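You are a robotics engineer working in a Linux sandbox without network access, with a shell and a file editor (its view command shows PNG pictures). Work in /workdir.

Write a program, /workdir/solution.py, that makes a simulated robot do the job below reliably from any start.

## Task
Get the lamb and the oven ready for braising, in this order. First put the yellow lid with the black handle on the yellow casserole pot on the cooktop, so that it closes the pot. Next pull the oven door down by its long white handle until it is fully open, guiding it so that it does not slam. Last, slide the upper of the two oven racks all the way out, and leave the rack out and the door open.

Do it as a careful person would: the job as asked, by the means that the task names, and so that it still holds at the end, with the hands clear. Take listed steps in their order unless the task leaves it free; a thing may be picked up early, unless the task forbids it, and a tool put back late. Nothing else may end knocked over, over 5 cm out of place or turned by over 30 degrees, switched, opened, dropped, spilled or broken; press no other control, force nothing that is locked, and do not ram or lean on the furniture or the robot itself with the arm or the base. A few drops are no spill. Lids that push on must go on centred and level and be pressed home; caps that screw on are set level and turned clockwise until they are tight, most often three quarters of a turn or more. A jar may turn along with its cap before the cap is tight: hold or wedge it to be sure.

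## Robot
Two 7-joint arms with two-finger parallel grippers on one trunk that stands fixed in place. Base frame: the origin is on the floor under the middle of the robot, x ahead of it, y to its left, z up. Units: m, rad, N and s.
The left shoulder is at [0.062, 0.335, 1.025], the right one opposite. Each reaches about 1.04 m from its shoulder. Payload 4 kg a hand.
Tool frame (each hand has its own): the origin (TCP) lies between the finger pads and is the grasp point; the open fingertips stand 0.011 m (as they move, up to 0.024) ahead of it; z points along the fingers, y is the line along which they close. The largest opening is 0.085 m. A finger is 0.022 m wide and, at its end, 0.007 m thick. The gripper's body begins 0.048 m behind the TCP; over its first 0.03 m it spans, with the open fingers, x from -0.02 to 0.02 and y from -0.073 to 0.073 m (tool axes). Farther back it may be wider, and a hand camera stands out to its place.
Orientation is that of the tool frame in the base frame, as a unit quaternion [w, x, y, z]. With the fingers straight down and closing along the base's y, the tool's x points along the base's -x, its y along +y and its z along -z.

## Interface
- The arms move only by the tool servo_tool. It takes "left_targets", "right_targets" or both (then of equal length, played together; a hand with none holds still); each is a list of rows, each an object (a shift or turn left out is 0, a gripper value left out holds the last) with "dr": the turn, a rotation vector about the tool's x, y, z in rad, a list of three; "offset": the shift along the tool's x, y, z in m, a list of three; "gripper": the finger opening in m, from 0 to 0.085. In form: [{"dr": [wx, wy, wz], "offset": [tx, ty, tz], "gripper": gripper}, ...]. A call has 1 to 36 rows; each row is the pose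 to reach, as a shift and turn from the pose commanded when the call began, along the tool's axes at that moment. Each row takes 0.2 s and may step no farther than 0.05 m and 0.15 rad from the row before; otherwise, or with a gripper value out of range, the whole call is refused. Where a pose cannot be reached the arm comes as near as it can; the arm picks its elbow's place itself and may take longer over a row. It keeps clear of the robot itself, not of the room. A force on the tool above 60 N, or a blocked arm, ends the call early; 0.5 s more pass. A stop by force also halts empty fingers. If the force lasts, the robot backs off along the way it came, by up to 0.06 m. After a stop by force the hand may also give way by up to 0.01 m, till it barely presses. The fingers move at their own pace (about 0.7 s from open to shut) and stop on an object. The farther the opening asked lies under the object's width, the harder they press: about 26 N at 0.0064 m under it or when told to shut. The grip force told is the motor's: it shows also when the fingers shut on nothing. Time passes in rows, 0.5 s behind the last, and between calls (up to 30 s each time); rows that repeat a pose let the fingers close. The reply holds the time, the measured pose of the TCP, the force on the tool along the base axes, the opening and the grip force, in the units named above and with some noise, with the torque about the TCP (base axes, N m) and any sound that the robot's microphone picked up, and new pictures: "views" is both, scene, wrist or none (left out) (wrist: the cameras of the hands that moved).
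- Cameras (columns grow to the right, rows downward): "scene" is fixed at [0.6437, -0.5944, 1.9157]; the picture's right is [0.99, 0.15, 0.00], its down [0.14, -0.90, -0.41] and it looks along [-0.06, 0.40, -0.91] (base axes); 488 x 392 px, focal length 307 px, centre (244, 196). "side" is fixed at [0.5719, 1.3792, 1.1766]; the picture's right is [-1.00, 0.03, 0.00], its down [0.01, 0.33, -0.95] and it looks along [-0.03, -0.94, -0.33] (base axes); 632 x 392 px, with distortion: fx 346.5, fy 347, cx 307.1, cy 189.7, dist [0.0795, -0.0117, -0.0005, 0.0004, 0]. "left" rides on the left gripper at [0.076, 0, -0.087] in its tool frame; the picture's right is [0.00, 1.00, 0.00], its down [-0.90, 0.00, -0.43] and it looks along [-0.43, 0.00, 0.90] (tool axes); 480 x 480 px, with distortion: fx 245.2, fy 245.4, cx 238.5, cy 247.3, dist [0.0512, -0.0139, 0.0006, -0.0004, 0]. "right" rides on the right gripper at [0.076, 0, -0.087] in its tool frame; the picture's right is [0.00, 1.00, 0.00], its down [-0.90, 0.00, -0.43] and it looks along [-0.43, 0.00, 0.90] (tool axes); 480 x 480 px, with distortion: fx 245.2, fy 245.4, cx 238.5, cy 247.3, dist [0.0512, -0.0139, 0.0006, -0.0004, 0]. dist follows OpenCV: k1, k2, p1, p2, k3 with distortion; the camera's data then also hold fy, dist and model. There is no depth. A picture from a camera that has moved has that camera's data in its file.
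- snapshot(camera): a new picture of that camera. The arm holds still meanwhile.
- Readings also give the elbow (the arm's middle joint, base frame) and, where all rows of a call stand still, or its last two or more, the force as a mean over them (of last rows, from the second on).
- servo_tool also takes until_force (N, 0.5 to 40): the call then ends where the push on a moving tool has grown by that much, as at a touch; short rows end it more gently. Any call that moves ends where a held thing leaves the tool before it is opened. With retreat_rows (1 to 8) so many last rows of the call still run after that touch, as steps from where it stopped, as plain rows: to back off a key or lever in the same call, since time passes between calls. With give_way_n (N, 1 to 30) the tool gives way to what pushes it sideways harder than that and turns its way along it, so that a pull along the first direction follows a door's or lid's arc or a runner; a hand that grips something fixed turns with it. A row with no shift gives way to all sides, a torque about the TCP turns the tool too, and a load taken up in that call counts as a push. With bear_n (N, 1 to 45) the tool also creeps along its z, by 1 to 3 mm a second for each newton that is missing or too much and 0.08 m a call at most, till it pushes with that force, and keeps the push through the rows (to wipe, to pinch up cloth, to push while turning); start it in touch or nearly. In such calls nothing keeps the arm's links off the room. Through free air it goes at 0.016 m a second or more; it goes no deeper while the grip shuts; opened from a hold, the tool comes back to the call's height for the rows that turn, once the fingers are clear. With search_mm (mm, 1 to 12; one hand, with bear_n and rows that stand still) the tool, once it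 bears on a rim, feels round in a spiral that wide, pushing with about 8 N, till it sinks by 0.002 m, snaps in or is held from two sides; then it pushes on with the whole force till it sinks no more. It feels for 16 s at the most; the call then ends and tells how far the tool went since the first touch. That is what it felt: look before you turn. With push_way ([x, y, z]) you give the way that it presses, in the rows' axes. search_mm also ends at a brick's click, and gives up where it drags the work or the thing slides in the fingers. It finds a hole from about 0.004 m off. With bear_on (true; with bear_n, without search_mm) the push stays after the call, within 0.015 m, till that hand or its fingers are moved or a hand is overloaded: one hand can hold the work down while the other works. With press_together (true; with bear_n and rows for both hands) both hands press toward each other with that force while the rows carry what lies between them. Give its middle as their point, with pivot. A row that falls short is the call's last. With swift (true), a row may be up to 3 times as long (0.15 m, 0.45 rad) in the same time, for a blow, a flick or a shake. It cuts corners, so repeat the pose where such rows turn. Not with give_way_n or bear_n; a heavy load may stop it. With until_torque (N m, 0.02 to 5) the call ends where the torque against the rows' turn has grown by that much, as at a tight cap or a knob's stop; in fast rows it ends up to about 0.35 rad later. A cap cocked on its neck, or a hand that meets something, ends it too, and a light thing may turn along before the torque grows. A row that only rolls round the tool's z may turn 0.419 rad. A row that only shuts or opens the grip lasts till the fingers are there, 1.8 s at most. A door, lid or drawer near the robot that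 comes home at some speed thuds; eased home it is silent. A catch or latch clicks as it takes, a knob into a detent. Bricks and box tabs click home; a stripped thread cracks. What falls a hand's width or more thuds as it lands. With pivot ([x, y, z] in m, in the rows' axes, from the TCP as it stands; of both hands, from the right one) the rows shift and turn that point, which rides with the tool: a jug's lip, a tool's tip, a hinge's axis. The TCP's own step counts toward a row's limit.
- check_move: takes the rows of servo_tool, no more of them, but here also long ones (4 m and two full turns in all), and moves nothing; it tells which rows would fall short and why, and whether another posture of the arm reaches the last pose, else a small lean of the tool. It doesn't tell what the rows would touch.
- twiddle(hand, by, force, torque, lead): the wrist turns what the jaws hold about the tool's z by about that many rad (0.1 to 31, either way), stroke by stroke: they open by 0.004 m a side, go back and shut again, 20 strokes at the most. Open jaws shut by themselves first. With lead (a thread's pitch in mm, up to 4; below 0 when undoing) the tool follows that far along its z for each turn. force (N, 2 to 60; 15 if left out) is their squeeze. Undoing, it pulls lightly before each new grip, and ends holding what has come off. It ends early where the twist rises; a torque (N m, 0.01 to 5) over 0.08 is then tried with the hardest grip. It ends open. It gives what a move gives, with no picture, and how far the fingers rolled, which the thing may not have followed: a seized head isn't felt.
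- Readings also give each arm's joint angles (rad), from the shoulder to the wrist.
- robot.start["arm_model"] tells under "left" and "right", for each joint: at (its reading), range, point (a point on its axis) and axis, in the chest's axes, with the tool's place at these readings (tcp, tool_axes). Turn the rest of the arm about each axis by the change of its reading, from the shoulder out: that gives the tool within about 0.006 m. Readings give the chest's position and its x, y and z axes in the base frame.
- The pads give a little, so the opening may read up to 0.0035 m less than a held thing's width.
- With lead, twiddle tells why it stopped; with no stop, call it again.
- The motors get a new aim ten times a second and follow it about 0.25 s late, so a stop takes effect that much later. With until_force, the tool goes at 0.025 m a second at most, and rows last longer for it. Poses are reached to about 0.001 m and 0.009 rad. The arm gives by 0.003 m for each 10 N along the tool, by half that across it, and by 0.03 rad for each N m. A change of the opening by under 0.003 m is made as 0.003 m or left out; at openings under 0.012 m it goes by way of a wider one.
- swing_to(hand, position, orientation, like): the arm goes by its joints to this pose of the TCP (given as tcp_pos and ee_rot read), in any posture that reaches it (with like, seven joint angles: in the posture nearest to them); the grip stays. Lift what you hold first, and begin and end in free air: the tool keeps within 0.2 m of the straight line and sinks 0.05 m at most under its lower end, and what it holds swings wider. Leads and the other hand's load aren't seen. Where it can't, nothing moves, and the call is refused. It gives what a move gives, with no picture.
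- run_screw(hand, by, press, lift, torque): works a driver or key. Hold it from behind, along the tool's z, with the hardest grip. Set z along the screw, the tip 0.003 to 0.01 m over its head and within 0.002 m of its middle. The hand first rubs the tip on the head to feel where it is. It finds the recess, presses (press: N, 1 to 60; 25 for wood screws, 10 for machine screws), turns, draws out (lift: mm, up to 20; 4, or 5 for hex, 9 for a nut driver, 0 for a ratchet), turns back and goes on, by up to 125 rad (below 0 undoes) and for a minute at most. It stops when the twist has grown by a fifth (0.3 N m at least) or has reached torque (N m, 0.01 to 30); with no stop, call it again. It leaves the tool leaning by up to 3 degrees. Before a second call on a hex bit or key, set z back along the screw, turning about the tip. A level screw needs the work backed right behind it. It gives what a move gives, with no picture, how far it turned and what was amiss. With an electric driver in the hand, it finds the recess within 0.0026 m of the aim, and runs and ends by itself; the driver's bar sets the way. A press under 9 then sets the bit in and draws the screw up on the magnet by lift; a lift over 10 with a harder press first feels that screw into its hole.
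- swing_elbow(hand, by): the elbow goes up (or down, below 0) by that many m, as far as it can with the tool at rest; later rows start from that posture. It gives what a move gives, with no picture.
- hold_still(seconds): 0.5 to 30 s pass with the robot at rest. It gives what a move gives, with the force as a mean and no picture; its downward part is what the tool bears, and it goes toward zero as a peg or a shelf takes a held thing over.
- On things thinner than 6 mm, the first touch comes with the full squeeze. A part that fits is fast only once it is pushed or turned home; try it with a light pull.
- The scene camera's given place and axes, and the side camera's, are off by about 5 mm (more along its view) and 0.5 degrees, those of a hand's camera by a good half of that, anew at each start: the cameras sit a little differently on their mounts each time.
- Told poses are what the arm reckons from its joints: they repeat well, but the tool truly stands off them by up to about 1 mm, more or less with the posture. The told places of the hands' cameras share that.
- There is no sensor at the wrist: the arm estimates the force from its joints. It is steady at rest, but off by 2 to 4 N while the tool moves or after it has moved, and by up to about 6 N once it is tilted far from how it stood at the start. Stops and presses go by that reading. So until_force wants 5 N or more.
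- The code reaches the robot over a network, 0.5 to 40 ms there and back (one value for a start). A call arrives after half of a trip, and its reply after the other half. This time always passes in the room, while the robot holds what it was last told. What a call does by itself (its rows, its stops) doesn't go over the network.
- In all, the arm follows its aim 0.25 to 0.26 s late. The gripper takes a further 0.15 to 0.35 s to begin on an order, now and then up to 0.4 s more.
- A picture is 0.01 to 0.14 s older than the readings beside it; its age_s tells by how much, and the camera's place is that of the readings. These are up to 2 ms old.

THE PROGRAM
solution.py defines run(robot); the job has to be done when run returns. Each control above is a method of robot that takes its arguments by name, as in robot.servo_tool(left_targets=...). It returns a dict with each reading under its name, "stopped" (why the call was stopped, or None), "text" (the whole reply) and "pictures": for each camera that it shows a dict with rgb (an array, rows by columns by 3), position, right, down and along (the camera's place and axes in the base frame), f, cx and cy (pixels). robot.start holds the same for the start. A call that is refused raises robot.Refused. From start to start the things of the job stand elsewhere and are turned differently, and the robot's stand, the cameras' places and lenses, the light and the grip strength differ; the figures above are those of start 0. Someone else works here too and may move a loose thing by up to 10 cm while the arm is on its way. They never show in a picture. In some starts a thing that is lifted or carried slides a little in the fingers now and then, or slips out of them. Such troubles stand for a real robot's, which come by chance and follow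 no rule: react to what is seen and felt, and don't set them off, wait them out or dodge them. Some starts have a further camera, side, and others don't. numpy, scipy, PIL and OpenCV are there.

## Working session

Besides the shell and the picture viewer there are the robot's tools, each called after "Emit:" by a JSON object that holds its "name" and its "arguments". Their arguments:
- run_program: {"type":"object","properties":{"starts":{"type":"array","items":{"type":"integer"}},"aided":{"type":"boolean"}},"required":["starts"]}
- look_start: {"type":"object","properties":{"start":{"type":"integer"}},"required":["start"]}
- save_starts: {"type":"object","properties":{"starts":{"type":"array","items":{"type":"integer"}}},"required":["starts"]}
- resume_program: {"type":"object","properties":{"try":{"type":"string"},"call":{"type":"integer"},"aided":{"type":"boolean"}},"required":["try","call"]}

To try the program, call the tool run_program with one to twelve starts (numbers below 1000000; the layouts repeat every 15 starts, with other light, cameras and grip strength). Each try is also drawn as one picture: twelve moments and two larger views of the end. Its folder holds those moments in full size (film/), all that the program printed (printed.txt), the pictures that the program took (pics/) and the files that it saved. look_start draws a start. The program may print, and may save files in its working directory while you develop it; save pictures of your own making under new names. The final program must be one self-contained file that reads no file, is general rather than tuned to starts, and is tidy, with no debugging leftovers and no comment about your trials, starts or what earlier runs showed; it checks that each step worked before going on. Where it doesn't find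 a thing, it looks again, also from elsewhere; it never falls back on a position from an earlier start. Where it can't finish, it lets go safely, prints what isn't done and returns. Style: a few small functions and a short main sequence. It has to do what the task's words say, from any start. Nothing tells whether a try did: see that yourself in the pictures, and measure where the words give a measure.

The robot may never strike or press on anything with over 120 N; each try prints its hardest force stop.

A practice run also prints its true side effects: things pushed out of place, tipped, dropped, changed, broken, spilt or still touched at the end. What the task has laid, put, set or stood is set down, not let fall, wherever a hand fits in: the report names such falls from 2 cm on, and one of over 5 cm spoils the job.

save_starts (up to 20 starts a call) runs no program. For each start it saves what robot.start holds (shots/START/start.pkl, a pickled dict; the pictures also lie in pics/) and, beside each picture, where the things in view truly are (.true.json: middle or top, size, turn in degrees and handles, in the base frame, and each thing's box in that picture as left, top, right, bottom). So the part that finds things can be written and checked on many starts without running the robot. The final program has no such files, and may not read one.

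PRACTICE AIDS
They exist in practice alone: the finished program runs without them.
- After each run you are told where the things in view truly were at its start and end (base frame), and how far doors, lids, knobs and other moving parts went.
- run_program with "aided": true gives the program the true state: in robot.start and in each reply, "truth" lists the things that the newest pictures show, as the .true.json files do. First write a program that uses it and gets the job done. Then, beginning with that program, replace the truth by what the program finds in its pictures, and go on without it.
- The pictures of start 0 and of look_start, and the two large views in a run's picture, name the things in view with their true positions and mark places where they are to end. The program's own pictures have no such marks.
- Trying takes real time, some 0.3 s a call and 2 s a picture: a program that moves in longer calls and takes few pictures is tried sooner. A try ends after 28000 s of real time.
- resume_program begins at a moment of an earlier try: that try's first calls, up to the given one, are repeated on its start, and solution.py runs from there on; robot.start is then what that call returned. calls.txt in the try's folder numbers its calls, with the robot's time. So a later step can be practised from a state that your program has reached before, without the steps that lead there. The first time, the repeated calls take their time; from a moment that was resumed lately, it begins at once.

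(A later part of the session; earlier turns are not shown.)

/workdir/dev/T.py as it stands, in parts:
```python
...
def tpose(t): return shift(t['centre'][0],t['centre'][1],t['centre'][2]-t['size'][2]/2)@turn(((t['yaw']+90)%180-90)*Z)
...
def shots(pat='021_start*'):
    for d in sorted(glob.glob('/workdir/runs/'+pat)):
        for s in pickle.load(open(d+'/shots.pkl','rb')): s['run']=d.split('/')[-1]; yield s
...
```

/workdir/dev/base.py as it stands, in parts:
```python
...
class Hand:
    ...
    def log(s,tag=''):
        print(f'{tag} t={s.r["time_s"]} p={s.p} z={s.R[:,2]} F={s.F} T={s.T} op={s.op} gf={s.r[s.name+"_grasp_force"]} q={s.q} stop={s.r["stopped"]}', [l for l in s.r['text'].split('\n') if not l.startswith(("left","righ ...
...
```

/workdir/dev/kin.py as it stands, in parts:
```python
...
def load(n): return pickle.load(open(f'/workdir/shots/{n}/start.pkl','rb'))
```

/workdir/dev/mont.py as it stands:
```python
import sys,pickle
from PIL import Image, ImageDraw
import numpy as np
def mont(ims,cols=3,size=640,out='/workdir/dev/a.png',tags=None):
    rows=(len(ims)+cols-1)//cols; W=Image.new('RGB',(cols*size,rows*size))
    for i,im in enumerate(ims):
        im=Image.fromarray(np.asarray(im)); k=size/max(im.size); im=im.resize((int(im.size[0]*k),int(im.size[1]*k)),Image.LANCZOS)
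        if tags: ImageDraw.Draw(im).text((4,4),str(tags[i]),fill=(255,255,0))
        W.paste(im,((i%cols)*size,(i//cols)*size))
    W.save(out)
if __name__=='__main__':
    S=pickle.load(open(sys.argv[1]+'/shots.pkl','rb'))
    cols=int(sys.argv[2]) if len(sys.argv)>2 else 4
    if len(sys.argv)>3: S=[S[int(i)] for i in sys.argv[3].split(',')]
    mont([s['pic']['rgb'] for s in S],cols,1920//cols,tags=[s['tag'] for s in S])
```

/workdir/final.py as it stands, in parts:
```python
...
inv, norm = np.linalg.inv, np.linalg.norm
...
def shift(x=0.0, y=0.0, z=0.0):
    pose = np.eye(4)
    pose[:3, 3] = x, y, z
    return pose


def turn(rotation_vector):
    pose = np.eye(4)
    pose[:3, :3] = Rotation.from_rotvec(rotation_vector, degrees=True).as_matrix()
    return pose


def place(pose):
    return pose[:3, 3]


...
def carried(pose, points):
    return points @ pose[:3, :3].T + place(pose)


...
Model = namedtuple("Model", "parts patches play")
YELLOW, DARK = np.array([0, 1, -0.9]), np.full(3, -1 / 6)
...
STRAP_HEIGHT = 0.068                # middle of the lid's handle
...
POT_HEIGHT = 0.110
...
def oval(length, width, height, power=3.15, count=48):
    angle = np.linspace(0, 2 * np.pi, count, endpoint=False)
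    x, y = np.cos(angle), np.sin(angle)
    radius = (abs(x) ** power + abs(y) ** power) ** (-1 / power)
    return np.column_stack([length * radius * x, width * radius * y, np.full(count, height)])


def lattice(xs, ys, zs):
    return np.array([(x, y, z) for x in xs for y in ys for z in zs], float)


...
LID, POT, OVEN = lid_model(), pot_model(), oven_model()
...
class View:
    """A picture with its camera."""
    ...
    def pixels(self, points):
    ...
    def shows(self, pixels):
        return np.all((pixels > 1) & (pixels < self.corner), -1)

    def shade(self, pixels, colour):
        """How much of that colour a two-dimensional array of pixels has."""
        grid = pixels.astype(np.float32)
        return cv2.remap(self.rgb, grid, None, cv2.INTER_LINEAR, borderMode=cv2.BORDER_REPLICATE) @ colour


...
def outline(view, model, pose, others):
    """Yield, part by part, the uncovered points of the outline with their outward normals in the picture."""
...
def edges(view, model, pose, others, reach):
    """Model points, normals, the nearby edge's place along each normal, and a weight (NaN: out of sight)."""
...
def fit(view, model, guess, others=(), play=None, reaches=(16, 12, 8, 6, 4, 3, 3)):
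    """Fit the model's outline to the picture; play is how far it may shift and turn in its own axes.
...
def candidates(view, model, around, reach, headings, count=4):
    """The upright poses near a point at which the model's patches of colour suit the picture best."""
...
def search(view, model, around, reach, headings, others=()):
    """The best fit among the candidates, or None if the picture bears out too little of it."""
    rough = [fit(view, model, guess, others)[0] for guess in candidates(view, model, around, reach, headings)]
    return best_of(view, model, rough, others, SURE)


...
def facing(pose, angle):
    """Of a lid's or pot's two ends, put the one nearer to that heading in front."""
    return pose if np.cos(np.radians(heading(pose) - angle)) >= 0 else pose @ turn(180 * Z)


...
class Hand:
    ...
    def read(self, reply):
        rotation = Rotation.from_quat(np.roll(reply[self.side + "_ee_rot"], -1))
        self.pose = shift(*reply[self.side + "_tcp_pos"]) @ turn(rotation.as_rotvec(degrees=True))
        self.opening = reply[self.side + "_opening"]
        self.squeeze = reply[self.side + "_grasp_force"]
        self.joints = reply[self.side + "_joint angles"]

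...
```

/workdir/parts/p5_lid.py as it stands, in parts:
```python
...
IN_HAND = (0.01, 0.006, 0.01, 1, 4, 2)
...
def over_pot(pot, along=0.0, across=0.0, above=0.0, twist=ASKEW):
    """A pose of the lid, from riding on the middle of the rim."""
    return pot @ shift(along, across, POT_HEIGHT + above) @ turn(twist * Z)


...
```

Emit:
{"name": "run_program", "arguments": {"starts": [37,28,32,34,36,31], "aided": true}}

```text
start 37: the program ran to its end; ended at 175 s after 113 calls; force stops 0; side effects: none; picture: runs/055_start37/film.png
truly, at the start (base frame, m): casserole lid middle [0.425, -0.368, 0.952], turned 48.0 degrees; casserole pot middle [0.958, -0.345, 0.97], turned -150.0 degrees; oven door middle [0.869, 0.092, 0.516], turned to -0.0 degrees (shut 0.0, open 88.0); front right burner knob middle [0.632, -0.109, 0.848], turned to 0.0 degrees (shut 0.0, open 190.0)
truly, at the end (base frame, m): casserole lid middle [0.96, -0.346, 1.058], turned 30.0 degrees; casserole pot middle [0.958, -0.345, 0.97], turned -150.0 degrees; oven door middle [0.869, 0.092, 0.516], turned to -0.0 degrees (shut 0.0, open 88.0); back right burner knob middle [0.703, -0.038, 0.848], turned to 0.0 degrees (shut 0.0, open 190.0); front right burner knob middle [0.632, -0.109, 0.848], turned to 0.0 degrees (shut 0.0, open 190.0); oven dial middle [0.851, 0.111, 0.848], turned to 0.0 degrees (shut 0.0, open 240.0); pink cutting board middle [0.672, -0.672, 0.922], turned -135.0 degrees
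truly, parts that move: oven door turns from 0 (shut) to 88 (open) degrees: -0 at the start, -0 to -0 on the way, -0 at the end; front right burner knob turns from 0 (shut) to 190 (open) degrees: 0 at the start, 0 to 0 on the way, 0 at the end; oven dial turns from 0 (shut) to 240 (open) degrees: 0 at the start, 0 to 0 on the way, 0 at the end; back right burner knob turns from 0 (shut) to 190 (open) degrees: 0 at the start, 0 to 0 on the way, 0 at the end; back left burner knob turns from 0 (shut) to 190 (open) degrees: 0 at the start, 0 to 0 on the way, 0 at the end; front left burner knob turns from 0 (shut) to 190 (open) degrees: 0 at the start, 0 to 0 on the way, 0 at the end; top kitchen unit drawer slides from 0 (shut) to 635 (open) mm: 0 at the start, 0 to 0 on the way, 0 at the end; second kitchen unit drawer slides from 0 (shut) to 635 (open) mm: 0 at the start, 0 to 0 on the way, 0 at the end
DX 0.006
Starting over with the lid: the lid has slid too far in the fingers
Starting over with the lid: the lid has slid too far in the fingers
closed

start 28: the program ran to its end; ended at 170 s after 113 calls; force stops 0; side effects: none; picture: runs/055_start28/film.png
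truly, at the start (base frame, m): casserole lid middle [0.561, -0.337, 0.952], turned -138.0 degrees; casserole pot middle [0.958, -0.344, 0.97], turned -150.0 degrees; oven door middle [0.869, 0.092, 0.516], turned to -0.0 degrees (shut 0.0, open 88.0); front right burner knob middle [0.632, -0.108, 0.848], turned to 0.0 degrees (shut 0.0, open 190.0)
truly, at the end (base frame, m): casserole lid middle [0.96, -0.344, 1.058], turned -150.0 degrees; casserole pot middle [0.958, -0.344, 0.97], turned -150.0 degrees; oven door middle [0.869, 0.092, 0.516], turned to -0.0 degrees (shut 0.0, open 88.0); back right burner knob middle [0.703, -0.038, 0.848], turned to 0.0 degrees (shut 0.0, open 190.0); front right burner knob middle [0.632, -0.108, 0.848], turned to 0.0 degrees (shut 0.0, open 190.0); oven dial middle [0.851, 0.111, 0.848], turned to 0.0 degrees (shut 0.0, open 240.0); pink cutting board middle [0.672, -0.672, 0.922], turned -135.0 degrees
truly, parts that move: oven door turns from 0 (shut) to 88 (open) degrees: -0 at the start, -0 to -0 on the way, -0 at the end; front right burner knob turns from 0 (shut) to 190 (open) degrees: 0 at the start, 0 to 0 on the way, 0 at the end; oven dial turns from 0 (shut) to 240 (open) degrees: 0 at the start, 0 to 0 on the way, 0 at the end; back right burner knob turns from 0 (shut) to 190 (open) degrees: 0 at the start, 0 to 0 on the way, 0 at the end; back left burner knob turns from 0 (shut) to 190 (open) degrees: 0 at the start, 0 to 0 on the way, 0 at the end; front left burner knob turns from 0 (shut) to 190 (open) degrees: 0 at the start, 0 to 0 on the way, 0 at the end; top kitchen unit drawer slides from 0 (shut) to 635 (open) mm: 0 at the start, 0 to 0 on the way, 0 at the end; second kitchen unit drawer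 slides from 0 (shut) to 635 (open) mm: 0 at the start, 0 to 0 on the way, 0 at the end
DX 0.009
Starting over with the lid: the lid has slid too far in the fingers
Starting over with the lid: the lid has slid too far in the fingers
closed

start 32: the program ran to its end; ended at 140 s after 96 calls; force stops 0; side effects: none; picture: runs/055_start32/film.png
truly, at the start (base frame, m): casserole lid middle [0.444, -0.477, 0.952], turned 148.0 degrees; casserole pot middle [0.958, -0.345, 0.97], turned -150.0 degrees; oven door middle [0.869, 0.092, 0.516], turned to -0.0 degrees (shut 0.0, open 88.0); front right burner knob middle [0.632, -0.109, 0.848], turned to 0.0 degrees (shut 0.0, open 190.0)
truly, at the end (base frame, m): casserole lid middle [0.96, -0.346, 1.058], turned -150.0 degrees; casserole pot middle [0.958, -0.345, 0.97], turned -150.0 degrees; oven door middle [0.869, 0.092, 0.516], turned to -0.0 degrees (shut 0.0, open 88.0); back right burner knob middle [0.703, -0.038, 0.848], turned to 0.0 degrees (shut 0.0, open 190.0); front right burner knob middle [0.632, -0.109, 0.848], turned to 0.0 degrees (shut 0.0, open 190.0); oven dial middle [0.851, 0.111, 0.848], turned to 0.0 degrees (shut 0.0, open 240.0); pink cutting board middle [0.672, -0.672, 0.922], turned -135.0 degrees
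truly, parts that move: oven door turns from 0 (shut) to 88 (open) degrees: -0 at the start, -0 to -0 on the way, -0 at the end; front right burner knob turns from 0 (shut) to 190 (open) degrees: 0 at the start, 0 to 0 on the way, 0 at the end; oven dial turns from 0 (shut) to 240 (open) degrees: 0 at the start, 0 to 0 on the way, 0 at the end; back left burner knob turns from 0 (shut) to 190 (open) degrees: 0 at the start, 0 to 0 on the way, 0 at the end; back right burner knob turns from 0 (shut) to 190 (open) degrees: 0 at the start, 0 to 0 on the way, 0 at the end; front left burner knob turns from 0 (shut) to 190 (open) degrees: 0 at the start, 0 to 0 on the way, 0 at the end; top kitchen unit drawer slides from 0 (shut) to 635 (open) mm: 0 at the start, 0 to 0 on the way, 0 at the end; second kitchen unit drawer slides from 0 (shut) to 635 (open) mm: 0 at the start, 0 to 0 on the way, 0 at the end
DX -0.006
Starting over with the lid: stopped in row 4 (right hand): the held thing left the tool; the commanded pose is now the measured one
Starting over with the lid: the lid is no longer where it was
Starting over with the lid: stopped in row 5 (right hand): the held thing left the tool; the commanded pose is now the measured one
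closed

start 34: the program ran to its end; ended at 107 s after 68 calls; force stops 0; side effects: none; picture: runs/055_start34/film.png
truly, at the start (base frame, m): casserole lid middle [0.506, -0.341, 0.952], turned -107.0 degrees; casserole pot middle [0.922, -0.38, 0.97], turned -150.0 degrees; oven door middle [0.834, 0.057, 0.516], turned to -0.0 degrees (shut 0.0, open 88.0); front right burner knob middle [0.597, -0.144, 0.848], turned to 0.0 degrees (shut 0.0, open 190.0)
truly, at the end (base frame, m): casserole lid middle [0.922, -0.38, 1.058], turned -150.0 degrees; casserole pot middle [0.922, -0.38, 0.97], turned -150.0 degrees; oven door middle [0.834, 0.057, 0.516], turned to -0.0 degrees (shut 0.0, open 88.0); back right burner knob middle [0.667, -0.073, 0.848], turned to 0.0 degrees (shut 0.0, open 190.0); front right burner knob middle [0.597, -0.144, 0.848], turned to 0.0 degrees (shut 0.0, open 190.0); oven dial middle [0.816, 0.075, 0.848], turned to 0.0 degrees (shut 0.0, open 240.0); pink cutting board middle [0.636, -0.707, 0.922], turned -135.0 degrees
truly, parts that move: oven door turns from 0 (shut) to 88 (open) degrees: -0 at the start, -0 to -0 on the way, -0 at the end; front right burner knob turns from 0 (shut) to 190 (open) degrees: 0 at the start, 0 to 0 on the way, 0 at the end; oven dial turns from 0 (shut) to 240 (open) degrees: 0 at the start, 0 to 0 on the way, 0 at the end; back right burner knob turns from 0 (shut) to 190 (open) degrees: 0 at the start, 0 to 0 on the way, 0 at the end; back left burner knob turns from 0 (shut) to 190 (open) degrees: 0 at the start, 0 to 0 on the way, 0 at the end; front left burner knob turns from 0 (shut) to 190 (open) degrees: 0 at the start, 0 to 0 on the way, 0 at the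 end; top kitchen unit drawer slides from 0 (shut) to 635 (open) mm: 0 at the start, 0 to 0 on the way, 0 at the end; second kitchen unit drawer slides from 0 (shut) to 635 (open) mm: 0 at the start, 0 to 0 on the way, 0 at the end
DX -0.005
Starting over with the lid: the lid has slid too far in the fingers
closed

start 36: the program ran to its end; ended at 174 s after 112 calls; force stops 0; side effects: none; picture: runs/055_start36/film.png
truly, at the start (base frame, m): casserole lid middle [0.52, -0.262, 0.952], turned -73.0 degrees; casserole pot middle [0.958, -0.345, 0.97], turned -150.0 degrees; oven door middle [0.869, 0.092, 0.516], turned to -0.0 degrees (shut 0.0, open 88.0); front right burner knob middle [0.632, -0.109, 0.848], turned to 0.0 degrees (shut 0.0, open 190.0)
truly, at the end (base frame, m): casserole lid middle [0.957, -0.344, 1.058], turned -150.0 degrees; casserole pot middle [0.958, -0.345, 0.97], turned -150.0 degrees; oven door middle [0.869, 0.092, 0.516], turned to -0.0 degrees (shut 0.0, open 88.0); back right burner knob middle [0.703, -0.038, 0.848], turned to 0.0 degrees (shut 0.0, open 190.0); front right burner knob middle [0.632, -0.109, 0.848], turned to 0.0 degrees (shut 0.0, open 190.0); oven dial middle [0.851, 0.111, 0.848], turned to 0.0 degrees (shut 0.0, open 240.0); pink cutting board middle [0.672, -0.672, 0.922], turned -135.0 degrees
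truly, parts that move: oven door turns from 0 (shut) to 88 (open) degrees: -0 at the start, -0 to -0 on the way, -0 at the end; front right burner knob turns from 0 (shut) to 190 (open) degrees: 0 at the start, 0 to 0 on the way, 0 at the end; oven dial turns from 0 (shut) to 240 (open) degrees: 0 at the start, 0 to 0 on the way, 0 at the end; back right burner knob turns from 0 (shut) to 190 (open) degrees: 0 at the start, 0 to 0 on the way, 0 at the end; back left burner knob turns from 0 (shut) to 190 (open) degrees: 0 at the start, 0 to 0 on the way, 0 at the end; front left burner knob turns from 0 (shut) to 190 (open) degrees: 0 at the start, 0 to 0 on the way, 0 at the end; top kitchen unit drawer slides from 0 (shut) to 635 (open) mm: 0 at the start, 0 to 0 on the way, 0 at the end; second kitchen unit drawer slides from 0 (shut) to 635 (open) mm: 0 at the start, 0 to 0 on the way, 0 at the end
DX -0.005
Starting over with the lid: the lid has slid too far in the fingers
Starting over with the lid: the lid has slid too far in the fingers
closed

start 31: the program ran to its end; ended at 93 s after 62 calls; force stops 0; side effects: none; picture: runs/055_start31/film.png
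truly, at the start (base frame, m): casserole lid middle [0.302, -0.441, 0.952], turned 33.0 degrees; casserole pot middle [0.958, -0.345, 0.97], turned -150.0 degrees; oven door middle [0.869, 0.092, 0.516], turned to -0.0 degrees (shut 0.0, open 88.0); front right burner knob middle [0.632, -0.109, 0.848], turned to 0.0 degrees (shut 0.0, open 190.0)
truly, at the end (base frame, m): casserole lid middle [0.956, -0.346, 1.058], turned 30.0 degrees; casserole pot middle [0.958, -0.345, 0.97], turned -150.0 degrees; oven door middle [0.869, 0.092, 0.516], turned to -0.0 degrees (shut 0.0, open 88.0); back right burner knob middle [0.703, -0.038, 0.848], turned to 0.0 degrees (shut 0.0, open 190.0); front right burner knob middle [0.632, -0.109, 0.848], turned to 0.0 degrees (shut 0.0, open 190.0); oven dial middle [0.851, 0.111, 0.848], turned to 0.0 degrees (shut 0.0, open 240.0); pink cutting board middle [0.672, -0.672, 0.922], turned -135.0 degrees
truly, parts that move: oven door turns from 0 (shut) to 88 (open) degrees: -0 at the start, -0 to -0 on the way, -0 at the end; front right burner knob turns from 0 (shut) to 190 (open) degrees: 0 at the start, 0 to 0 on the way, 0 at the end; oven dial turns from 0 (shut) to 240 (open) degrees: 0 at the start, 0 to 0 on the way, 0 at the end; back left burner knob turns from 0 (shut) to 190 (open) degrees: 0 at the start, 0 to 0 on the way, 0 at the end; back right burner knob turns from 0 (shut) to 190 (open) degrees: 0 at the start, 0 to 0 on the way, 0 at the end; front left burner knob turns from 0 (shut) to 190 (open) degrees: 0 at the start, 0 to 0 on the way, 0 at the end; top kitchen unit drawer slides from 0 (shut) to 635 (open) mm: 0 at the start, 0 to 0 on the way, 0 at the end; second kitchen unit drawer slides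 from 0 (shut) to 635 (open) mm: 0 at the start, 0 to 0 on the way, 0 at the end
DX 0.005
Starting over with the lid: the lid is no longer where it was
closed
```

```bash
cd /workdir; python3 dev/G.py '055*'
```

```text
055_start28 pot0 |S x-13 z29 g25 (-342,125 p-0 T20 x2 z48)BLIND |S x-13 z28 g26 (-345,129 p0 T19 x1 z46)BLIND |S x-13 z31 g26 |P x-57 z-1 g26 |P x-22 z28 g26 (-47,-1 p-0 T0) lF-0 (-30,-5 p-0 T0) lF-2 eF-1 (-1,-5 p-1 T1) eF3 True
055_start31 pot0 False |S x-19 z29 g33 (-344,127 p-2 T2 x-21 z29) (-185,-4 p-5 T5) lF-2 (-28,-3 p-0 T0) lF-3 eF-2 True
055_start32 pot0 DROP False |S x-27 z27 g30 DROP |S x-28 z28 g31 (-347,124 p5 T5 x-25 z30) (-196,-6 p3 T3) lF-1 (-31,-4 p-0 T0) lF-3 eF-1 (-2,-2 p-1 T1) eF2 True
055_start34 pot0 |S x-29 z28 g23 (-355,132 p1 T10 x-24 z41)BLIND |S x-28 z28 g24 (-359,135 p7 T8 x-24 z34) (-200,-4 p6 T6) lF0 (-31,-5 p0 T0) lF-2 eF-1 (-2,-3 p-0 T1) eF2 True
055_start36 pot0 |S x-31 z28 g30 (-356,130 p11 T12 x-26 z31) |S x-31 z28 g30 (-356,130 p10 T12 x-26 z31) |S x-18 z30 g30 |P x-59 z-2 g30 |P x-27 z27 g30 (-42,-3 p0 T0) lF1 (-29,-3 p0 T0) lF-0 eF1 True
055_start37 pot0 |S x-14 z28 g29 (-344,121 p-0 T20 x1 z47)BLIND |S x-15 z28 g29 (-347,116 p0 T20 x1 z46)BLIND |S x-10 z31 g28 |P x-56 z2 g29 |P x-26 z30 g29 (-46,-4 p-0 T0) lF1 (-30,-2 p-0 T0) lF-3 eF-1 (-0,-2 p-0 T1) eF5 True
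```

```bash
cd /workdir; for s in 31 32; do grep -B12 -A8 -m1 "CLOSES False" runs/055_start$s/log.txt | sed 's/q=\[[^]]*\]//; s/ door .*//; s/  */ /g' | cut -c1-150; echo; done; grep -c "CLOSES False" runs/0[45]*/log.txt | grep -v ":0"
```

```text
 pot [ 0.9589 -0.3452 0.92 ] 29.3 0.4 [0.88 0.87 0.87 0.48] 0.65
 13.9 l find_pot p=[ 0.7488 -0.0517 1.0898] F=[ 1.3 0.9 -2.7] op=0.0853 g0 
 18.6 r close_pot p=[ 0.3659 -0.0871 1.1843] F=[-0.4 0.6 0.6] op=0.0853 g0 
 20.3 r find_lid p=[ 0.4532 -0.2951 1.215 ] F=[-2.1 1.9 -0.6] op=0.0853 g0 
 21.6 r find_lid p=[ 0.4532 -0.2944 1.2151] F=[-1.9 1.7 -0.6] op=0.0853 g0 
 LOOK 3 right find_lid lid [0.302, -0.441, 0.952] 33.0 0 pot [0.958, -0.345, 0.97] -150.0 0 
 lid [ 0.6826 -0.2356 0.9169] 134.1 11.2 [0.25 0.21 0.19 0.19 0.19 0.14 0.13 0.12 0.09 0.09 0.09 0.09 0.07 0.05 0. ] 0.65
 LOOK 4 scene find_lid lid [0.302, -0.441, 0.952] 33.0 0 pot [0.958, -0.345, 0.97] -150.0 0 
 lid [ 0.9453 -0.3635 1.0285] 29.2 7.4 [0.69 0.67 0.65 0.65 0.57 0.57 0.35 0.3 0.28 0.26 0.25 0.24 0.22 0.2 0.16] 0.65
 LOOK 5 left close_pot lid [0.302, -0.441, 0.952] 33.0 0 pot [0.958, -0.345, 0.97] -150.0 0 
 pot [ 0.9577 -0.3444 0.9187] 30.0 0.1 [0.86 0.86 0.86 0.31 0.3 ] 0.5
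 lid [ 0.9511 -0.3569 1.0104] 29.2 7.5 [0.37] 0.3
 CLOSES False [-12. -7.5 -14.3] [ 7.4 -1. -0.7]
 27.8 r take_lid p=[ 0.8538 -0.4322 1.1395] F=[-1.5 3.1 2.2] op=0.0853 g0 
 LOOK 6 right take_lid lid [0.302, -0.441, 0.952] 33.0 0 pot [0.958, -0.345, 0.97] -150.0 0 
 lid [ 0.9666 -0.3422 0.9993] 28.5 8.7 [0.32 0.25 0.23 0.23 0.21] 0.5
 29.0 r set_down p=[ 0.8538 -0.4319 1.1398] F=[-1.8 2.8 2. ] op=0.0853 g0 
 29.9 r set_down p=[ 0.8088 -0.4603 1.1888] F=[-1.3 2.6 1.4] op=0.0853 g0 
 31.7 r find_lid p=[ 0.7708 -0.406 1.1939] F=[-2.9 1.2 1.9] op=0.0853 g0 
 33.2 r find_lid p=[ 0.771 -0.4054 1.1936] F=[-3.2 0.1 2.2] op=0.0853 g0 
 LOOK 7 right find_lid lid [0.302, -0.441, 0.952] 33.0 0 pot [0.958, -0.345, 0.97] -150.0 0 

 33.5 r stand_lid p=[ 0.5195 -0.4431 1.0078] F=[-1.2 -0.1 -0.5] op=0.0 g24 stopped in row 4 (right hand): the held thing left the tool; the commanded 
 35.0 r set_down p=[ 0.5195 -0.4431 1.0079] F=[-1.1 0.2 -0.5] op=0.0852 g0 
 35.9 r set_down p=[ 0.5196 -0.4428 1.0879] F=[-0.3 1. -1. ] op=0.0852 g0 
 37.5 r find_lid p=[ 0.5997 -0.408 1.2146] F=[-0.2 1. -1.4] op=0.0852 g0 
 38.7 r find_lid p=[ 0.5996 -0.4075 1.2142] F=[ 0. 0.6 -0.4] op=0.0852 g0 
 LOOK 7 right find_lid lid [0.461, -0.468, 0.952] 153.0 0 pot [0.958, -0.345, 0.97] -150.0 0 
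 lid [ 0.8075 -0.461 1.0181] 134.5 4.1 [0.35 0.25 0.14 0.14 0.14 0.13 0.13 0.12 0.12 0.11 0.11 0.11 0.1 0.09 0.01] 0.65
 LOOK 8 scene find_lid lid [0.461, -0.468, 0.952] 153.0 0 pot [0.958, -0.345, 0.97] -150.0 0 
 lid [ 0.959 -0.3463 1.0155] 29.8 4.8 [0.67 0.61 0.6 0.52 0.43 0.41 0.33 0.21 0.21 0.17 0.16 0.15 0.14 0.14 0.13] 0.65
 LOOK 9 left close_pot lid [0.461, -0.468, 0.952] 153.0 0 pot [0.958, -0.345, 0.97] -150.0 0 
 pot [ 0.9634 -0.3453 0.9105] 30.6 0.1 [0.88 0.88 0.88 0.86 0.29] 0.5
 lid [ 0.9625 -0.344 1.0006] 29.5 4.0 [0.44] 0.3
 CLOSES False [ -0. 1.6 -15.9] [ 4. 0. -1.1]
 44.1 r take_lid p=[ 0.8733 -0.4063 1.1364] F=[-0.8 0.9 -2.6] op=0.0852 g0 
 LOOK 10 right take_lid lid [0.461, -0.468, 0.952] 153.0 0 pot [0.958, -0.345, 0.97] -150.0 0 
 lid [ 0.9745 -0.336 1.0004] 31.4 7.1 [0.47 0.34 0.32 0.28 0.23] 0.5
 46.1 r set_down p=[ 0.8725 -0.4078 1.1365] F=[-1.4 1.4 -2.7] op=0.0852 g0 
 47.0 r set_down p=[ 0.8294 -0.4343 1.188 ] F=[-0.8 2.1 -2.7] op=0.0852 g0 
 48.9 r find_lid p=[ 0.7786 -0.4067 1.1844] F=[-0.1 1.5 -1.9] op=0.0852 g0 
 50.6 r find_lid p=[ 0.7774 -0.4072 1.1863] F=[-1.2 1.7 -2.6] op=0.0852 g0 
 LOOK 11 right find_lid lid [0.461, -0.468, 0.952] 153.0 0 pot [0.958, -0.345, 0.97] -150.0 0 

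runs/050_start32/log.txt:10
runs/052_start32/log.txt:6
runs/054_start32/log.txt:1
runs/055_start31/log.txt:1
runs/055_start32/log.txt:1
```

```bash
cd /workdir; cat > /tmp/t8.py <<'E'
exec(open('/workdir/dev/T.py').read())
exec(open('/workdir/parts/p5_lid.py').read())
from multiprocessing import Pool
import collections
def named(s,n):
    t=[t for t in s['truth'] or [] if t['name']==n]; return t[0] if t else None
SH=[]; seen=collections.Counter()
for d in sorted(glob.glob('/workdir/runs/0[3-5]*')):
    try: S=pickle.load(open(d+'/shots.pkl','rb'))
    except Exception: continue
    st=int(d.split('start')[-1]); pot=None
    for s in S:
        l,p=named(s,'casserole lid'),named(s,'casserole pot')
        if p: pot=p
        if s['tag'] in('find_lid','close_pot') and l and pot:
            key=(st,s['tag'],s['cam'],round(l['centre'][0]*20),round(l['centre'][2]*30),tuple(np.round(np.array(s['pic']['position'])*10)))
            seen[key]+=1
            if seen[key]==1: s['run']=d.split('/')[-1]; s['pot']=pot; SH.append(s)
for st in range(0,75):
    r=pickle.load(open(f'/workdir/shots/{st}/start.pkl','rb')); tj=json.load(open(glob.glob(f'/workdir/shots/{st}/pics/*scene.true.json')[0])); tj=tj['things'] if isinstance(tj,dict) else tj
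    s=dict(tag='find_lid',cam='scene',pic=r['pictures']['scene'],truth=tj,run=f'shot{st}'); s['pot']=named(s,'casserole pot')
    if s['pot'] and named(s,'casserole lid'): SH.append(s)
print(len(SH),collections.Counter((s['tag'],s['cam']) for s in SH))
def measures(v,L):
    out=[]
    for ring in (oval(0.09,0.055,0.035),oval(0.07,0.04,0.035),oval(0.13,0.092,0.025),oval(0.138,0.1,0.012)):
        px=v.pixels(carried(L,ring)); ok=v.shows(px); sh=v.shade(px[None],YELLOW)[0][ok]
        out+=list(np.percentile(sh,[25,50,75])) if ok.sum()>3 else [np.nan]*3
    return out
def job(k):
    s=SH[k]; v=View(s['pic'],s['cam']!='scene'); P=facing(tpose(s['pot']),0); l=named(s,'casserole lid'); L0=facing(tpose(l),0); res=[]
    onpot=norm(place(L0)[:2]-place(P)[:2])<0.27
    leaning=[over_pot(P, along, across, -0.045) @ turn(-28 * Y) for along in (-0.25, -0.21, -0.17, -0.135) for across in (0, 0.04)]
    if not onpot:
        if s['cam']=='left':
            L,sh=fit(v,LID,over_pot(P,twist=0),[(POT,P)],IN_HAND)
        else: L,sh=max((fit(v,LID,g,[(POT,P)]) for g in [over_pot(P,twist=0)]+leaning[6:]+candidates(v,LID,place(P)+POT_HEIGHT*Z,0.1,np.arange(0,180,10),2)),key=lambda r:r[1])
        res.append((k,False,sh,*measures(v,L)))
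    if s['cam']!='left' or norm(place(L0)[:2]-place(P)[:2])<0.02:
        L,sh=max((fit(v,LID,g,[(POT,P)]) for g in ([L0] if l['tilt']<8 else leaning)),key=lambda r:r[1])
        if sh>=(0.6 if s['cam']!='left' else 0.3) and norm(place(L)-place(L0))<0.04: res.append((k,True,sh,*measures(v,L)))
    return res
if __name__=='__main__':
    with Pool(2) as P: R=np.array(sum(P.map(job,range(len(SH))),[]),float)
    pickle.dump((R,[(s['run'],s['cam']) for s in SH]),open('/tmp/R8.pkl','wb'))
E
time OMP_NUM_THREADS=1 OPENBLAS_NUM_THREADS=1 python3 /tmp/t8.py; cat > /tmp/t9.py <<'E'
import pickle,numpy as np
np.set_printoptions(precision=2,suppress=True,linewidth=200)
R,N=pickle.load(open('/tmp/R8.pkl','rb')); cam=np.array([N[int(k)][1] for k in R[:,0]])
for c in('scene','right','left'):
    T=R[(cam==c)&(R[:,1]==1)]; F=R[(cam==c)&(R[:,1]==0)]; print(c,len(T),len(F),'true share low',np.sort(T[:,2])[:5],'false share high',np.sort(F[:,2])[::-1][:8])
    F=F[F[:,2]>(0.25 if c=='left' else 0.45)]
    for nm,f in dict(mid50=lambda A:A[:,4],r=lambda A:A[:,4]/A[:,11],r25=lambda A:A[:,3]/A[:,11],r2=lambda A:A[:,7]/A[:,11],r3=lambda A:A[:,4]/A[:,14],r4=lambda A:A[:,4]/np.maximum(A[:,14],A[:,11])).items():
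        t,f_=f(T),f(F); print('   ',nm,'true low',np.sort(t)[:6],'false high',-np.sort(-f_)[:6],len(f_))
E
python3 /tmp/t9.py
```

```text
426 Counter({('find_lid', 'right'): 193, ('close_pot', 'left'): 131, ('find_lid', 'scene'): 102})
scene 101 82 true share low [0.61 0.62 0.66 0.67 0.69] false share high [0.85 0.8  0.8  0.79 0.78 0.78 0.77 0.77]
    mid50 true low [10.6  28.46 41.87 42.94 45.71 46.05] false high [26.8  26.69 25.97 25.97 24.9  24.69] 76
    r true low [0.19 0.56 0.67 0.78 0.79 0.79] false high [0.93 0.79 0.7  0.65 0.63 0.62] 76
    r25 true low [0.03 0.07 0.12 0.15 0.22 0.24] false high [0.67 0.57 0.56 0.51 0.5  0.49] 76
    r2 true low [0.13 0.17 0.17 0.28 0.43 0.46] false high [0.88 0.71 0.67 0.64 0.63 0.63] 76
    r3 true low [0.23 0.66 0.71 0.74 0.77 0.8 ] false high [0.88 0.78 0.58 0.54 0.54 0.53] 76
    r4 true low [0.19 0.56 0.67 0.74 0.77 0.79] false high [0.88 0.78 0.58 0.54 0.54 0.53] 76
right 153 106 true share low [0.7  0.71 0.75 0.78 0.78] false share high [0.7  0.64 0.61 0.58 0.56 0.54 0.4  0.33]
    mid50 true low [30.61 41.06 42.26 43.52 46.22 47.64] false high [27.27 26.28 26.09 22.02 21.54 20.27] 6
    r true low [0.61 0.65 0.65 0.66 0.69 0.72] false high [0.64 0.59 0.53 0.5  0.41 0.41] 6
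    r25 true low [0.4  0.42 0.47 0.51 0.51 0.55] false high [0.43 0.38 0.33 0.28 0.27 0.26] 6
    r2 true low [0.6  0.73 0.73 0.73 0.74 0.74] false high [0.53 0.52 0.52 0.47 0.4  0.38] 6
    r3 true low [0.58 0.58 0.59 0.6  0.69 0.72] false high [0.59 0.54 0.51 0.45 0.43 0.31] 6
    r4 true low [0.58 0.58 0.59 0.6  0.69 0.69] false high [0.53 0.45 0.43 0.41 0.41 0.31] 6
left 29 73 true share low [0.6  0.89 0.89 0.89 0.9 ] false share high [0.45 0.44 0.44 0.43 0.43 0.43 0.43 0.43]
    mid50 true low [50.36 60.95 64.77 65.84 68.21 68.99] false high [25.51 23.18 22.92 21.03 20.62 20.55] 68
    r true low [0.84 0.94 0.94 0.94 0.95 0.96] false high [0.56 0.56 0.56 0.55 0.52 0.51] 68
    r25 true low [0.51 0.74 0.77 0.78 0.86 0.87] false high [0.23 0.2  0.19 0.18 0.18 0.18] 68
    r2 true low [0.93 0.94 0.96 0.97 0.97 0.97] false high [0.4  0.35 0.33 0.29 0.29 0.29] 68
    r3 true low [0.75 0.92 0.92 0.93 0.96 0.98] false high [0.54 0.53 0.53 0.52 0.52 0.51] 68
    r4 true low [0.75 0.92 0.92 0.93 0.94 0.96] false high [0.54 0.53 0.52 0.52 0.5  0.48] 68
real	1m17.558s
user	2m5.651s
sys	0m3.442s
```

```bash
cd /workdir; python3 - <<'E'
s=open('/tmp/t8.py').read()
a=s.index('def measures'); b=s.index('def job')
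s=s[:a]+'''def measures(v,L):
    def sh(pts,c=YELLOW):
        px=v.pixels(carried(L,pts)); return np.where(v.shows(px),v.shade(px[None],c)[0],np.nan)
    mid=sh(oval(0.09,0.055,0.035)); allp=sh(LID.parts[0].points); ring=sh(LID.patches[0][1]); top=sh(LID.parts[0].points[-48:])
    out=[np.nanmedian(mid),np.nanmedian(top),np.nanpercentile(allp,90),np.nanmax(allp),np.nanpercentile(allp,75),np.nanmedian(ring),np.nanmedian(allp)]
    return out
'''+s[b:]
open('/tmp/t8.py','w').write(s)
s=open('/tmp/t9.py').read()
a=s.index('dict(mid50'); b=s.index('.items()')
s=s[:a]+"dict(mid=lambda A:A[:,3],top=lambda A:A[:,4],m90=lambda A:A[:,3]/A[:,5],mmax=lambda A:A[:,3]/A[:,6],t90=lambda A:A[:,4]/A[:,5],tmax=lambda A:A[:,4]/A[:,6],all90=lambda A:A[:,9]/A[:,5])"+s[b:]
open('/tmp/t9.py','w').write(s)
E
OMP_NUM_THREADS=1 OPENBLAS_NUM_THREADS=1 python3 /tmp/t8.py 2>&1 | grep -v -i "warn\|return"; python3 /tmp/t9.py
```

```text
426 Counter({('find_lid', 'right'): 193, ('close_pot', 'left'): 131, ('find_lid', 'scene'): 102})
  out=[np.nanmedian(mid),np.nanmedian(top),np.nanpercentile(allp,90),np.nanmax(allp),np.nanpercentile(allp,75),np.nanmedian(ring),np.nanmedian(allp)]
  out=[np.nanmedian(mid),np.nanmedian(top),np.nanpercentile(allp,90),np.nanmax(allp),np.nanpercentile(allp,75),np.nanmedian(ring),np.nanmedian(allp)]
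scene 101 82 true share low [0.61 0.62 0.66 0.67 0.69] false share high [0.85 0.8  0.8  0.79 0.78 0.78 0.77 0.77]
    mid true low [10.6  28.46 41.87 42.94 45.71 46.05] false high [26.8  26.69 25.97 25.97 24.9  24.69] 76
    top true low [32.15 43.74 44.99 45.6  47.77 48.21] false high [33.21 31.63 31.24 30.7  30.23 30.19] 76
    m90 true low [0.2  0.58 0.63 0.7  0.71 0.74] false high [0.7  0.67 0.47 0.47 0.46 0.46] 76
    mmax true low [0.17 0.49 0.55 0.63 0.64 0.64] false high [0.43 0.35 0.34 0.34 0.33 0.32] 76
    t90 true low [0.6  0.71 0.71 0.71 0.74 0.76] false high [0.76 0.64 0.63 0.58 0.57 0.56] 76
    tmax true low [0.51 0.61 0.64 0.64 0.65 0.65] false high [0.42 0.42 0.41 0.41 0.4  0.4 ] 76
    all90 true low [0.47 0.54 0.59 0.59 0.59 0.6 ] false high [0.7  0.67 0.66 0.66 0.65 0.65] 76
right 153 106 true share low [0.7  0.71 0.75 0.78 0.78] false share high [0.7  0.64 0.61 0.58 0.56 0.54 0.4  0.33]
    mid true low [30.61 41.06 42.26 43.52 46.22 47.64] false high [27.27 26.28 26.09 22.02 21.54 20.27] 6
    top true low [27.78 39.09 39.55 42.4  47.42 48.6 ] false high [27.51 27.05 26.05 24.18 20.15 17.8 ] 6
    m90 true low [0.53 0.6  0.62 0.63 0.67 0.7 ] false high [0.5  0.48 0.46 0.36 0.36 0.24] 6
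    mmax true low [0.44 0.5  0.51 0.51 0.62 0.63] false high [0.41 0.37 0.32 0.31 0.3  0.21] 6
    t90 true low [0.48 0.58 0.59 0.59 0.61 0.69] false high [0.5  0.48 0.48 0.33 0.32 0.28] 6
    tmax true low [0.4  0.47 0.48 0.49 0.56 0.62] false high [0.41 0.39 0.32 0.27 0.27 0.24] 6
    all90 true low [0.58 0.59 0.61 0.61 0.63 0.64] false high [0.72 0.68 0.63 0.62 0.61 0.41] 6
left 29 73 true share low [0.6  0.89 0.89 0.89 0.9 ] false share high [0.45 0.44 0.44 0.43 0.43 0.43 0.43 0.43]
    mid true low [50.36 60.95 64.77 65.84 68.21 68.99] false high [25.51 23.18 22.92 21.03 20.62 20.55] 68
    top true low [45.09 60.25 63.18 64.27 67.94 67.94] false high [33.92 32.06 31.6  31.03 30.12 29.98] 68
    m90 true low [0.77 0.84 0.86 0.89 0.93 0.94] false high [0.42 0.4  0.4  0.36 0.35 0.35] 68
    mmax true low [0.6  0.79 0.81 0.84 0.85 0.86] false high [0.31 0.3  0.3  0.26 0.26 0.25] 68
    t90 true low [0.69 0.79 0.84 0.88 0.89 0.91] false high [0.55 0.54 0.54 0.53 0.52 0.5 ] 68
    tmax true low [0.54 0.74 0.79 0.83 0.83 0.85] false high [0.42 0.41 0.4  0.4  0.38 0.38] 68
    all90 true low [0.63 0.65 0.67 0.69 0.7  0.71] false high [0.75 0.69 0.67 0.65 0.64 0.64] 68
```

```bash
cd /workdir; cat > /tmp/t10.py <<'E'
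exec(open('/workdir/dev/T.py').read())
import re,collections,warnings; warnings.simplefilter('ignore')
np.set_printoptions(precision=2)
D=collections.defaultdict(list)
for d in sorted(glob.glob('/workdir/runs/04[2-9]*')+glob.glob('/workdir/runs/05*')):
    try: S=pickle.load(open(d+'/shots.pkl','rb')); log=open(d+'/log.txt').read().split('\n')
    except Exception: continue
    if d.endswith('046_start29') or d.endswith('042_start29'): continue
    for l in log:
        m=re.search(r'LOOK (\d+) ',l)
        if m: n=int(m[1])
        m=re.match(r'\s+lid \[([^\]]*)\] (\S+) (\S+) \[([^\]]*)\] (\S+)',l)
        if m and float(m[4].split()[0])>=float(m[5]) and float(m[3])<8 and n<len(S):
            s=S[n]; t=[t for t in s['truth'] or [] if t['name']=='casserole lid']
            L=shift(*np.array(m[1].split(),float))@turn(float(m[2])*Z)
            if not t or norm(place(L)[:2]-t[0]['centre'][:2])>0.03: continue
            p=dict(s['pic']); p['position']=p['position']+s.get('err',0)*np.array(p['along'])*(s['cam']=='right')
            v=View(p,s['cam']!='scene')
            def sh(pts):
                px=v.pixels(carried(L,pts)); return np.where(v.shows(px),v.shade(px[None],YELLOW)[0],np.nan)
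            r=np.nanmedian(sh(oval(0.09,0.055,0.035)))/np.nanmax(sh(LID.parts[0].points))
            D[s['tag'],s['cam']].append((round(float(r),2),d.split('/')[-1]+':%d'%n))
for k,v in D.items():
    print(k,len(v),'nan',sum(x[0]!=x[0] for x in v),sorted(x for x in v if x[0]==x[0])[:5])
E
python3 /tmp/t10.py
```

```text
('find_lid', 'right') 261 nan 0 [(0.42, '055_start37:34'), (0.43, '055_start37:27'), (0.51, '049_start37:44'), (0.54, '050_start37:19'), (0.57, '047_start13:26')]
('take_lid', 'right') 485 nan 0 [(0.41, '055_start37:30'), (0.6, '047_start13:22'), (0.6, '055_start37:29'), (0.62, '047_start13:21'), (0.71, '049_start31:8')]
('close_pot', 'left') 230 nan 0 [(0.43, '047_start13:27'), (0.48, '047_start13:20'), (0.62, '054_start32:11'), (0.66, '052_start32:11'), (0.66, '052_start32:32')]
('advance_lid', 'left') 46 nan 0 [(0.49, '047_start13:23'), (0.5, '055_start34:16'), (0.51, '052_start32:42'), (0.55, '052_start32:28'), (0.55, '052_start32:35')]
('slide_on', 'left') 56 nan 0 [(0.53, '052_start32:22'), (0.54, '052_start32:43'), (0.54, '052_start32:8'), (0.55, '052_start32:29'), (0.55, '052_start32:36')]
('seat', 'left') 44 nan 0 [(0.49, '047_start13:25'), (0.5, '052_start32:23'), (0.55, '052_start32:30'), (0.56, '052_start32:37'), (0.56, '052_start32:44')]
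('lay_on', 'left') 12 nan 0 [(0.5, '055_start34:17'), (0.59, '055_start32:28'), (0.6, '049_start26:12'), (0.6, '049_start33:12'), (0.61, '049_start28:14')]
('find_lid', 'scene') 2 nan 0 [(0.49, '049_start31:4'), (0.76, '055_start31:8')]
('draw_back', 'left') 1 nan 0 [(0.73, '054_start32:8')]
```

```bash
cd /workdir; python3 - <<'E'
s=open('/tmp/t8.py').read()
a=s.index('def measures'); b=s.index('def job')
s=s[:a]+'''def measures(v,L):
    def rgb(pts):
        px=v.pixels(carried(L,pts)); return np.where(v.shows(px)[:,None],v.shade(px[None],np.eye(3))[0],np.nan)
    mid=rgb(oval(0.09,0.055,0.035)); allp=rgb(LID.parts[0].points)
    y=np.nan_to_num(allp@YELLOW,nan=-99); ref=allp[np.argsort(-y)[:40]]; ref=np.nanmean(ref,0)
    ang=np.degrees(np.arccos(np.clip(mid@ref/norm(ref)/norm(mid,axis=1),-1,1)))
    # strap evidence
    M=Model(LID.parts,LID.patches,LID.play); sh={}
    ok=[]
    for (col,pts,nr),in zip(outline(v,LID,L,[])): ok+= [col is DARK]*len(pts)
    pts,nr,tg,w=edges(v,LID,L,[],3); ms=abs(np.sum(v.pixels(carried(L,pts))*nr,1)-tg); ok=np.array(ok)
    good=(w>0.3)&(ms<1.3); st=good[ok].sum()/max(np.isfinite(w[ok]).sum(),1)
    bar=rgb(lattice(np.linspace(-0.05,0.05,9),[0],[STRAP_HEIGHT])); 
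    return [np.nanmedian(mid@YELLOW)/np.nanmax(allp@YELLOW),np.nanmedian(ang),np.nanpercentile(ang,25),st,np.nanmedian(mid.sum(1))/ref.sum(),np.nanmedian(bar.sum(1))/np.nanmedian(mid.sum(1)),np.nanmedian(bar@YELLOW)/np.nanmedian(mid@YELLOW),np.nanmedian(mid@YELLOW)-np.nanmedian(bar@YELLOW)]
'''+s[b:]
open('/tmp/t8.py','w').write(s)
s=open('/tmp/t9.py').read()
a=s.index('dict(mid'); b=s.index('.items()')
s=s[:a]+"dict(mmax=lambda A:A[:,3],ang=lambda A:-A[:,4],ang25=lambda A:-A[:,5],strap=lambda A:A[:,6],bright=lambda A:A[:,7],bar=lambda A:-A[:,8],bary=lambda A:-A[:,9],bard=lambda A:A[:,10])"+s[b:]
open('/tmp/t9.py','w').write(s)
E
OMP_NUM_THREADS=1 OPENBLAS_NUM_THREADS=1 python3 -W ignore /tmp/t8.py 2>&1 | tail -3; python3 /tmp/t9.py
```

```text
426 Counter({('find_lid', 'right'): 193, ('close_pot', 'left'): 131, ('find_lid', 'scene'): 102})
scene 101 82 true share low [0.61 0.62 0.66 0.67 0.69] false share high [0.85 0.8  0.8  0.79 0.78 0.78 0.77 0.77]
    mmax true low [0.17 0.49 0.55 0.63 0.64 0.64] false high [0.43 0.35 0.34 0.34 0.33 0.32] 76
    ang true low [-7.41 -3.9  -2.55 -1.94 -1.86 -1.77] false high [-2.66 -3.22 -3.24 -3.26 -3.41 -3.53] 76
    ang25 true low [-1.38 -1.18 -1.13 -1.09 -1.07 -1.06] false high [-1.69 -1.74 -1.84 -1.97 -2.56 -2.69] 76
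    strap true low [0.37 0.44 0.52 0.65 0.67 0.68] false high [0.95 0.91 0.89 0.85 0.85 0.83] 76
    bright true low [0.68 0.7  0.74 0.76 0.77 0.79] false high [0.63 0.58 0.54 0.54 0.52 0.45] 76
    bar true low [-1.06 -0.59 -0.39 -0.36 -0.34 -0.34] false high [-0.56 -0.57 -0.57 -0.58 -0.61 -0.64] 76
    bary true low [-0.77 -0.41 -0.23 -0.2  -0.17 -0.17] false high [-0.19 -0.22 -0.25 -0.26 -0.27 -0.28] 76
    bard true low [ 2.42 27.12 37.21 38.45 39.65 41.25] false high [20.24 20.12 18.62 18.19 18.11 17.27] 76
right 153 106 true share low [0.7  0.71 0.75 0.78 0.78] false share high [0.7  0.64 0.61 0.58 0.56 0.54 0.4  0.33]
    mmax true low [0.44 0.5  0.51 0.51 0.62 0.63] false high [0.41 0.37 0.32 0.31 0.3  0.21] 6
    ang true low [-3.35 -3.15 -3.14 -3.09 -3.05 -2.98] false high [-4.9  -5.71 -6.34 -6.87 -7.36 -8.38] 6
    ang25 true low [-2.04 -2.   -1.89 -1.86 -1.61 -1.48] false high [-2.54 -2.85 -2.9  -3.17 -3.34 -3.48] 6
    strap true low [0.5  0.63 0.65 0.67 0.69 0.69] false high [0.24 0.22 0.21 0.2  0.19 0.13] 6
    bright true low [0.88 0.89 0.9  0.9  0.91 0.91] false high [0.41 0.34 0.34 0.34 0.29 0.29] 6
    bar true low [-0.55 -0.52 -0.51 -0.47 -0.46 -0.45] false high [-1.05 -1.29 -1.47 -1.52 -1.56 -1.59] 6
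    bary true low [-0.57 -0.43 -0.4  -0.38 -0.33 -0.3 ] false high [-0.59 -0.86 -0.9  -0.9  -0.92 -1.23] 6
    bard true low [13.03 23.46 26.16 28.24 32.98 39.1 ] false high [10.87  3.72  2.13  1.95  1.82 -6.1 ] 6
left 29 73 true share low [0.6  0.89 0.89 0.89 0.9 ] false share high [0.45 0.44 0.44 0.43 0.43 0.43 0.43 0.43]
    mmax true low [0.6  0.79 0.81 0.84 0.85 0.86] false high [0.31 0.3  0.3  0.26 0.26 0.25] 68
    ang true low [-2.92 -2.18 -2.12 -1.93 -1.66 -1.63] false high [-2.9  -2.91 -2.94 -2.97 -3.14 -3.15] 68
    ang25 true low [-1.9  -1.34 -1.11 -1.08 -1.05 -1.04] false high [-1.95 -2.08 -2.13 -2.19 -2.2  -2.24] 68
    strap true low [0.6  0.83 0.85 0.85 0.86 0.86] false high [0.32 0.12 0.12 0.12 0.12 0.12] 68
    bright true low [0.91 0.94 0.95 0.95 0.95 0.96] false high [0.55 0.55 0.55 0.54 0.53 0.53] 68
    bar true low [-0.56 -0.53 -0.52 -0.52 -0.52 -0.52] false high [-1.94 -1.94 -1.96 -1.97 -1.99 -2.01] 68
    bary true low [-0.37 -0.28 -0.26 -0.25 -0.22 -0.22] false high [-0.63 -0.68 -0.71 -0.72 -0.73 -0.76] 68
    bard true low [31.55 51.87 51.94 53.75 53.77 54.8 ] false high [4.96 4.71 4.67 4.55 4.09 3.36] 68
```

```bash
cd /workdir; python3 - <<'E'
s=open('/tmp/t10.py').read()
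a=s.index('            def sh(pts)'); b=s.index("            D[s['tag']")
s=s[:a]+'''            def rgb(pts):
                px=v.pixels(carried(L,pts)); return v.shade(px[None],np.eye(3))[0][v.shows(px)]
            mid,body=rgb(oval(0.09,0.055,0.035)),rgb(LID.parts[0].points)
            r=np.median(mid.sum(1))/body[np.argsort(body@YELLOW)[-40:]].sum(1).mean()
'''+s[b:]
open('/tmp/t10.py','w').write(s)
E
python3 /tmp/t10.py
```

```text
('find_lid', 'right') 261 nan 0 [(0.89, '049_start28:3'), (0.89, '050_start28:3'), (0.89, '055_start28:3'), (0.91, '046_start13:3'), (0.91, '047_start13:3')]
('take_lid', 'right') 485 nan 0 [(0.88, '055_start31:12'), (0.9, '048_start62:7'), (0.9, '049_start31:8'), (0.91, '046_start8:362'), (0.91, '049_start31:6')]
('close_pot', 'left') 230 nan 0 [(0.87, '047_start29:20'), (0.88, '049_start29:20'), (0.89, '048_start8:22'), (0.9, '055_start28:28'), (0.9, '055_start31:14')]
('advance_lid', 'left') 46 nan 0 [(0.79, '047_start29:23'), (0.8, '049_start29:23'), (0.8, '055_start34:16'), (0.81, '048_start8:25'), (0.83, '055_start28:31')]
('slide_on', 'left') 56 nan 0 [(0.78, '042_start32:14'), (0.79, '042_start62:16'), (0.79, '042_start68:12'), (0.81, '042_start68:13'), (0.82, '048_start8:26')]
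('seat', 'left') 44 nan 0 [(0.82, '042_start68:14'), (0.82, '049_start29:25'), (0.84, '049_start29:26'), (0.84, '049_start29:27'), (0.85, '055_start32:30')]
('lay_on', 'left') 12 nan 0 [(0.77, '055_start34:17'), (0.78, '049_start33:12'), (0.79, '055_start31:18'), (0.81, '049_start27:12'), (0.81, '049_start31:14')]
('find_lid', 'scene') 2 nan 0 [(0.88, '049_start31:4'), (0.9, '055_start31:8')]
('draw_back', 'left') 1 nan 0 [(1.03, '054_start32:8')]
```

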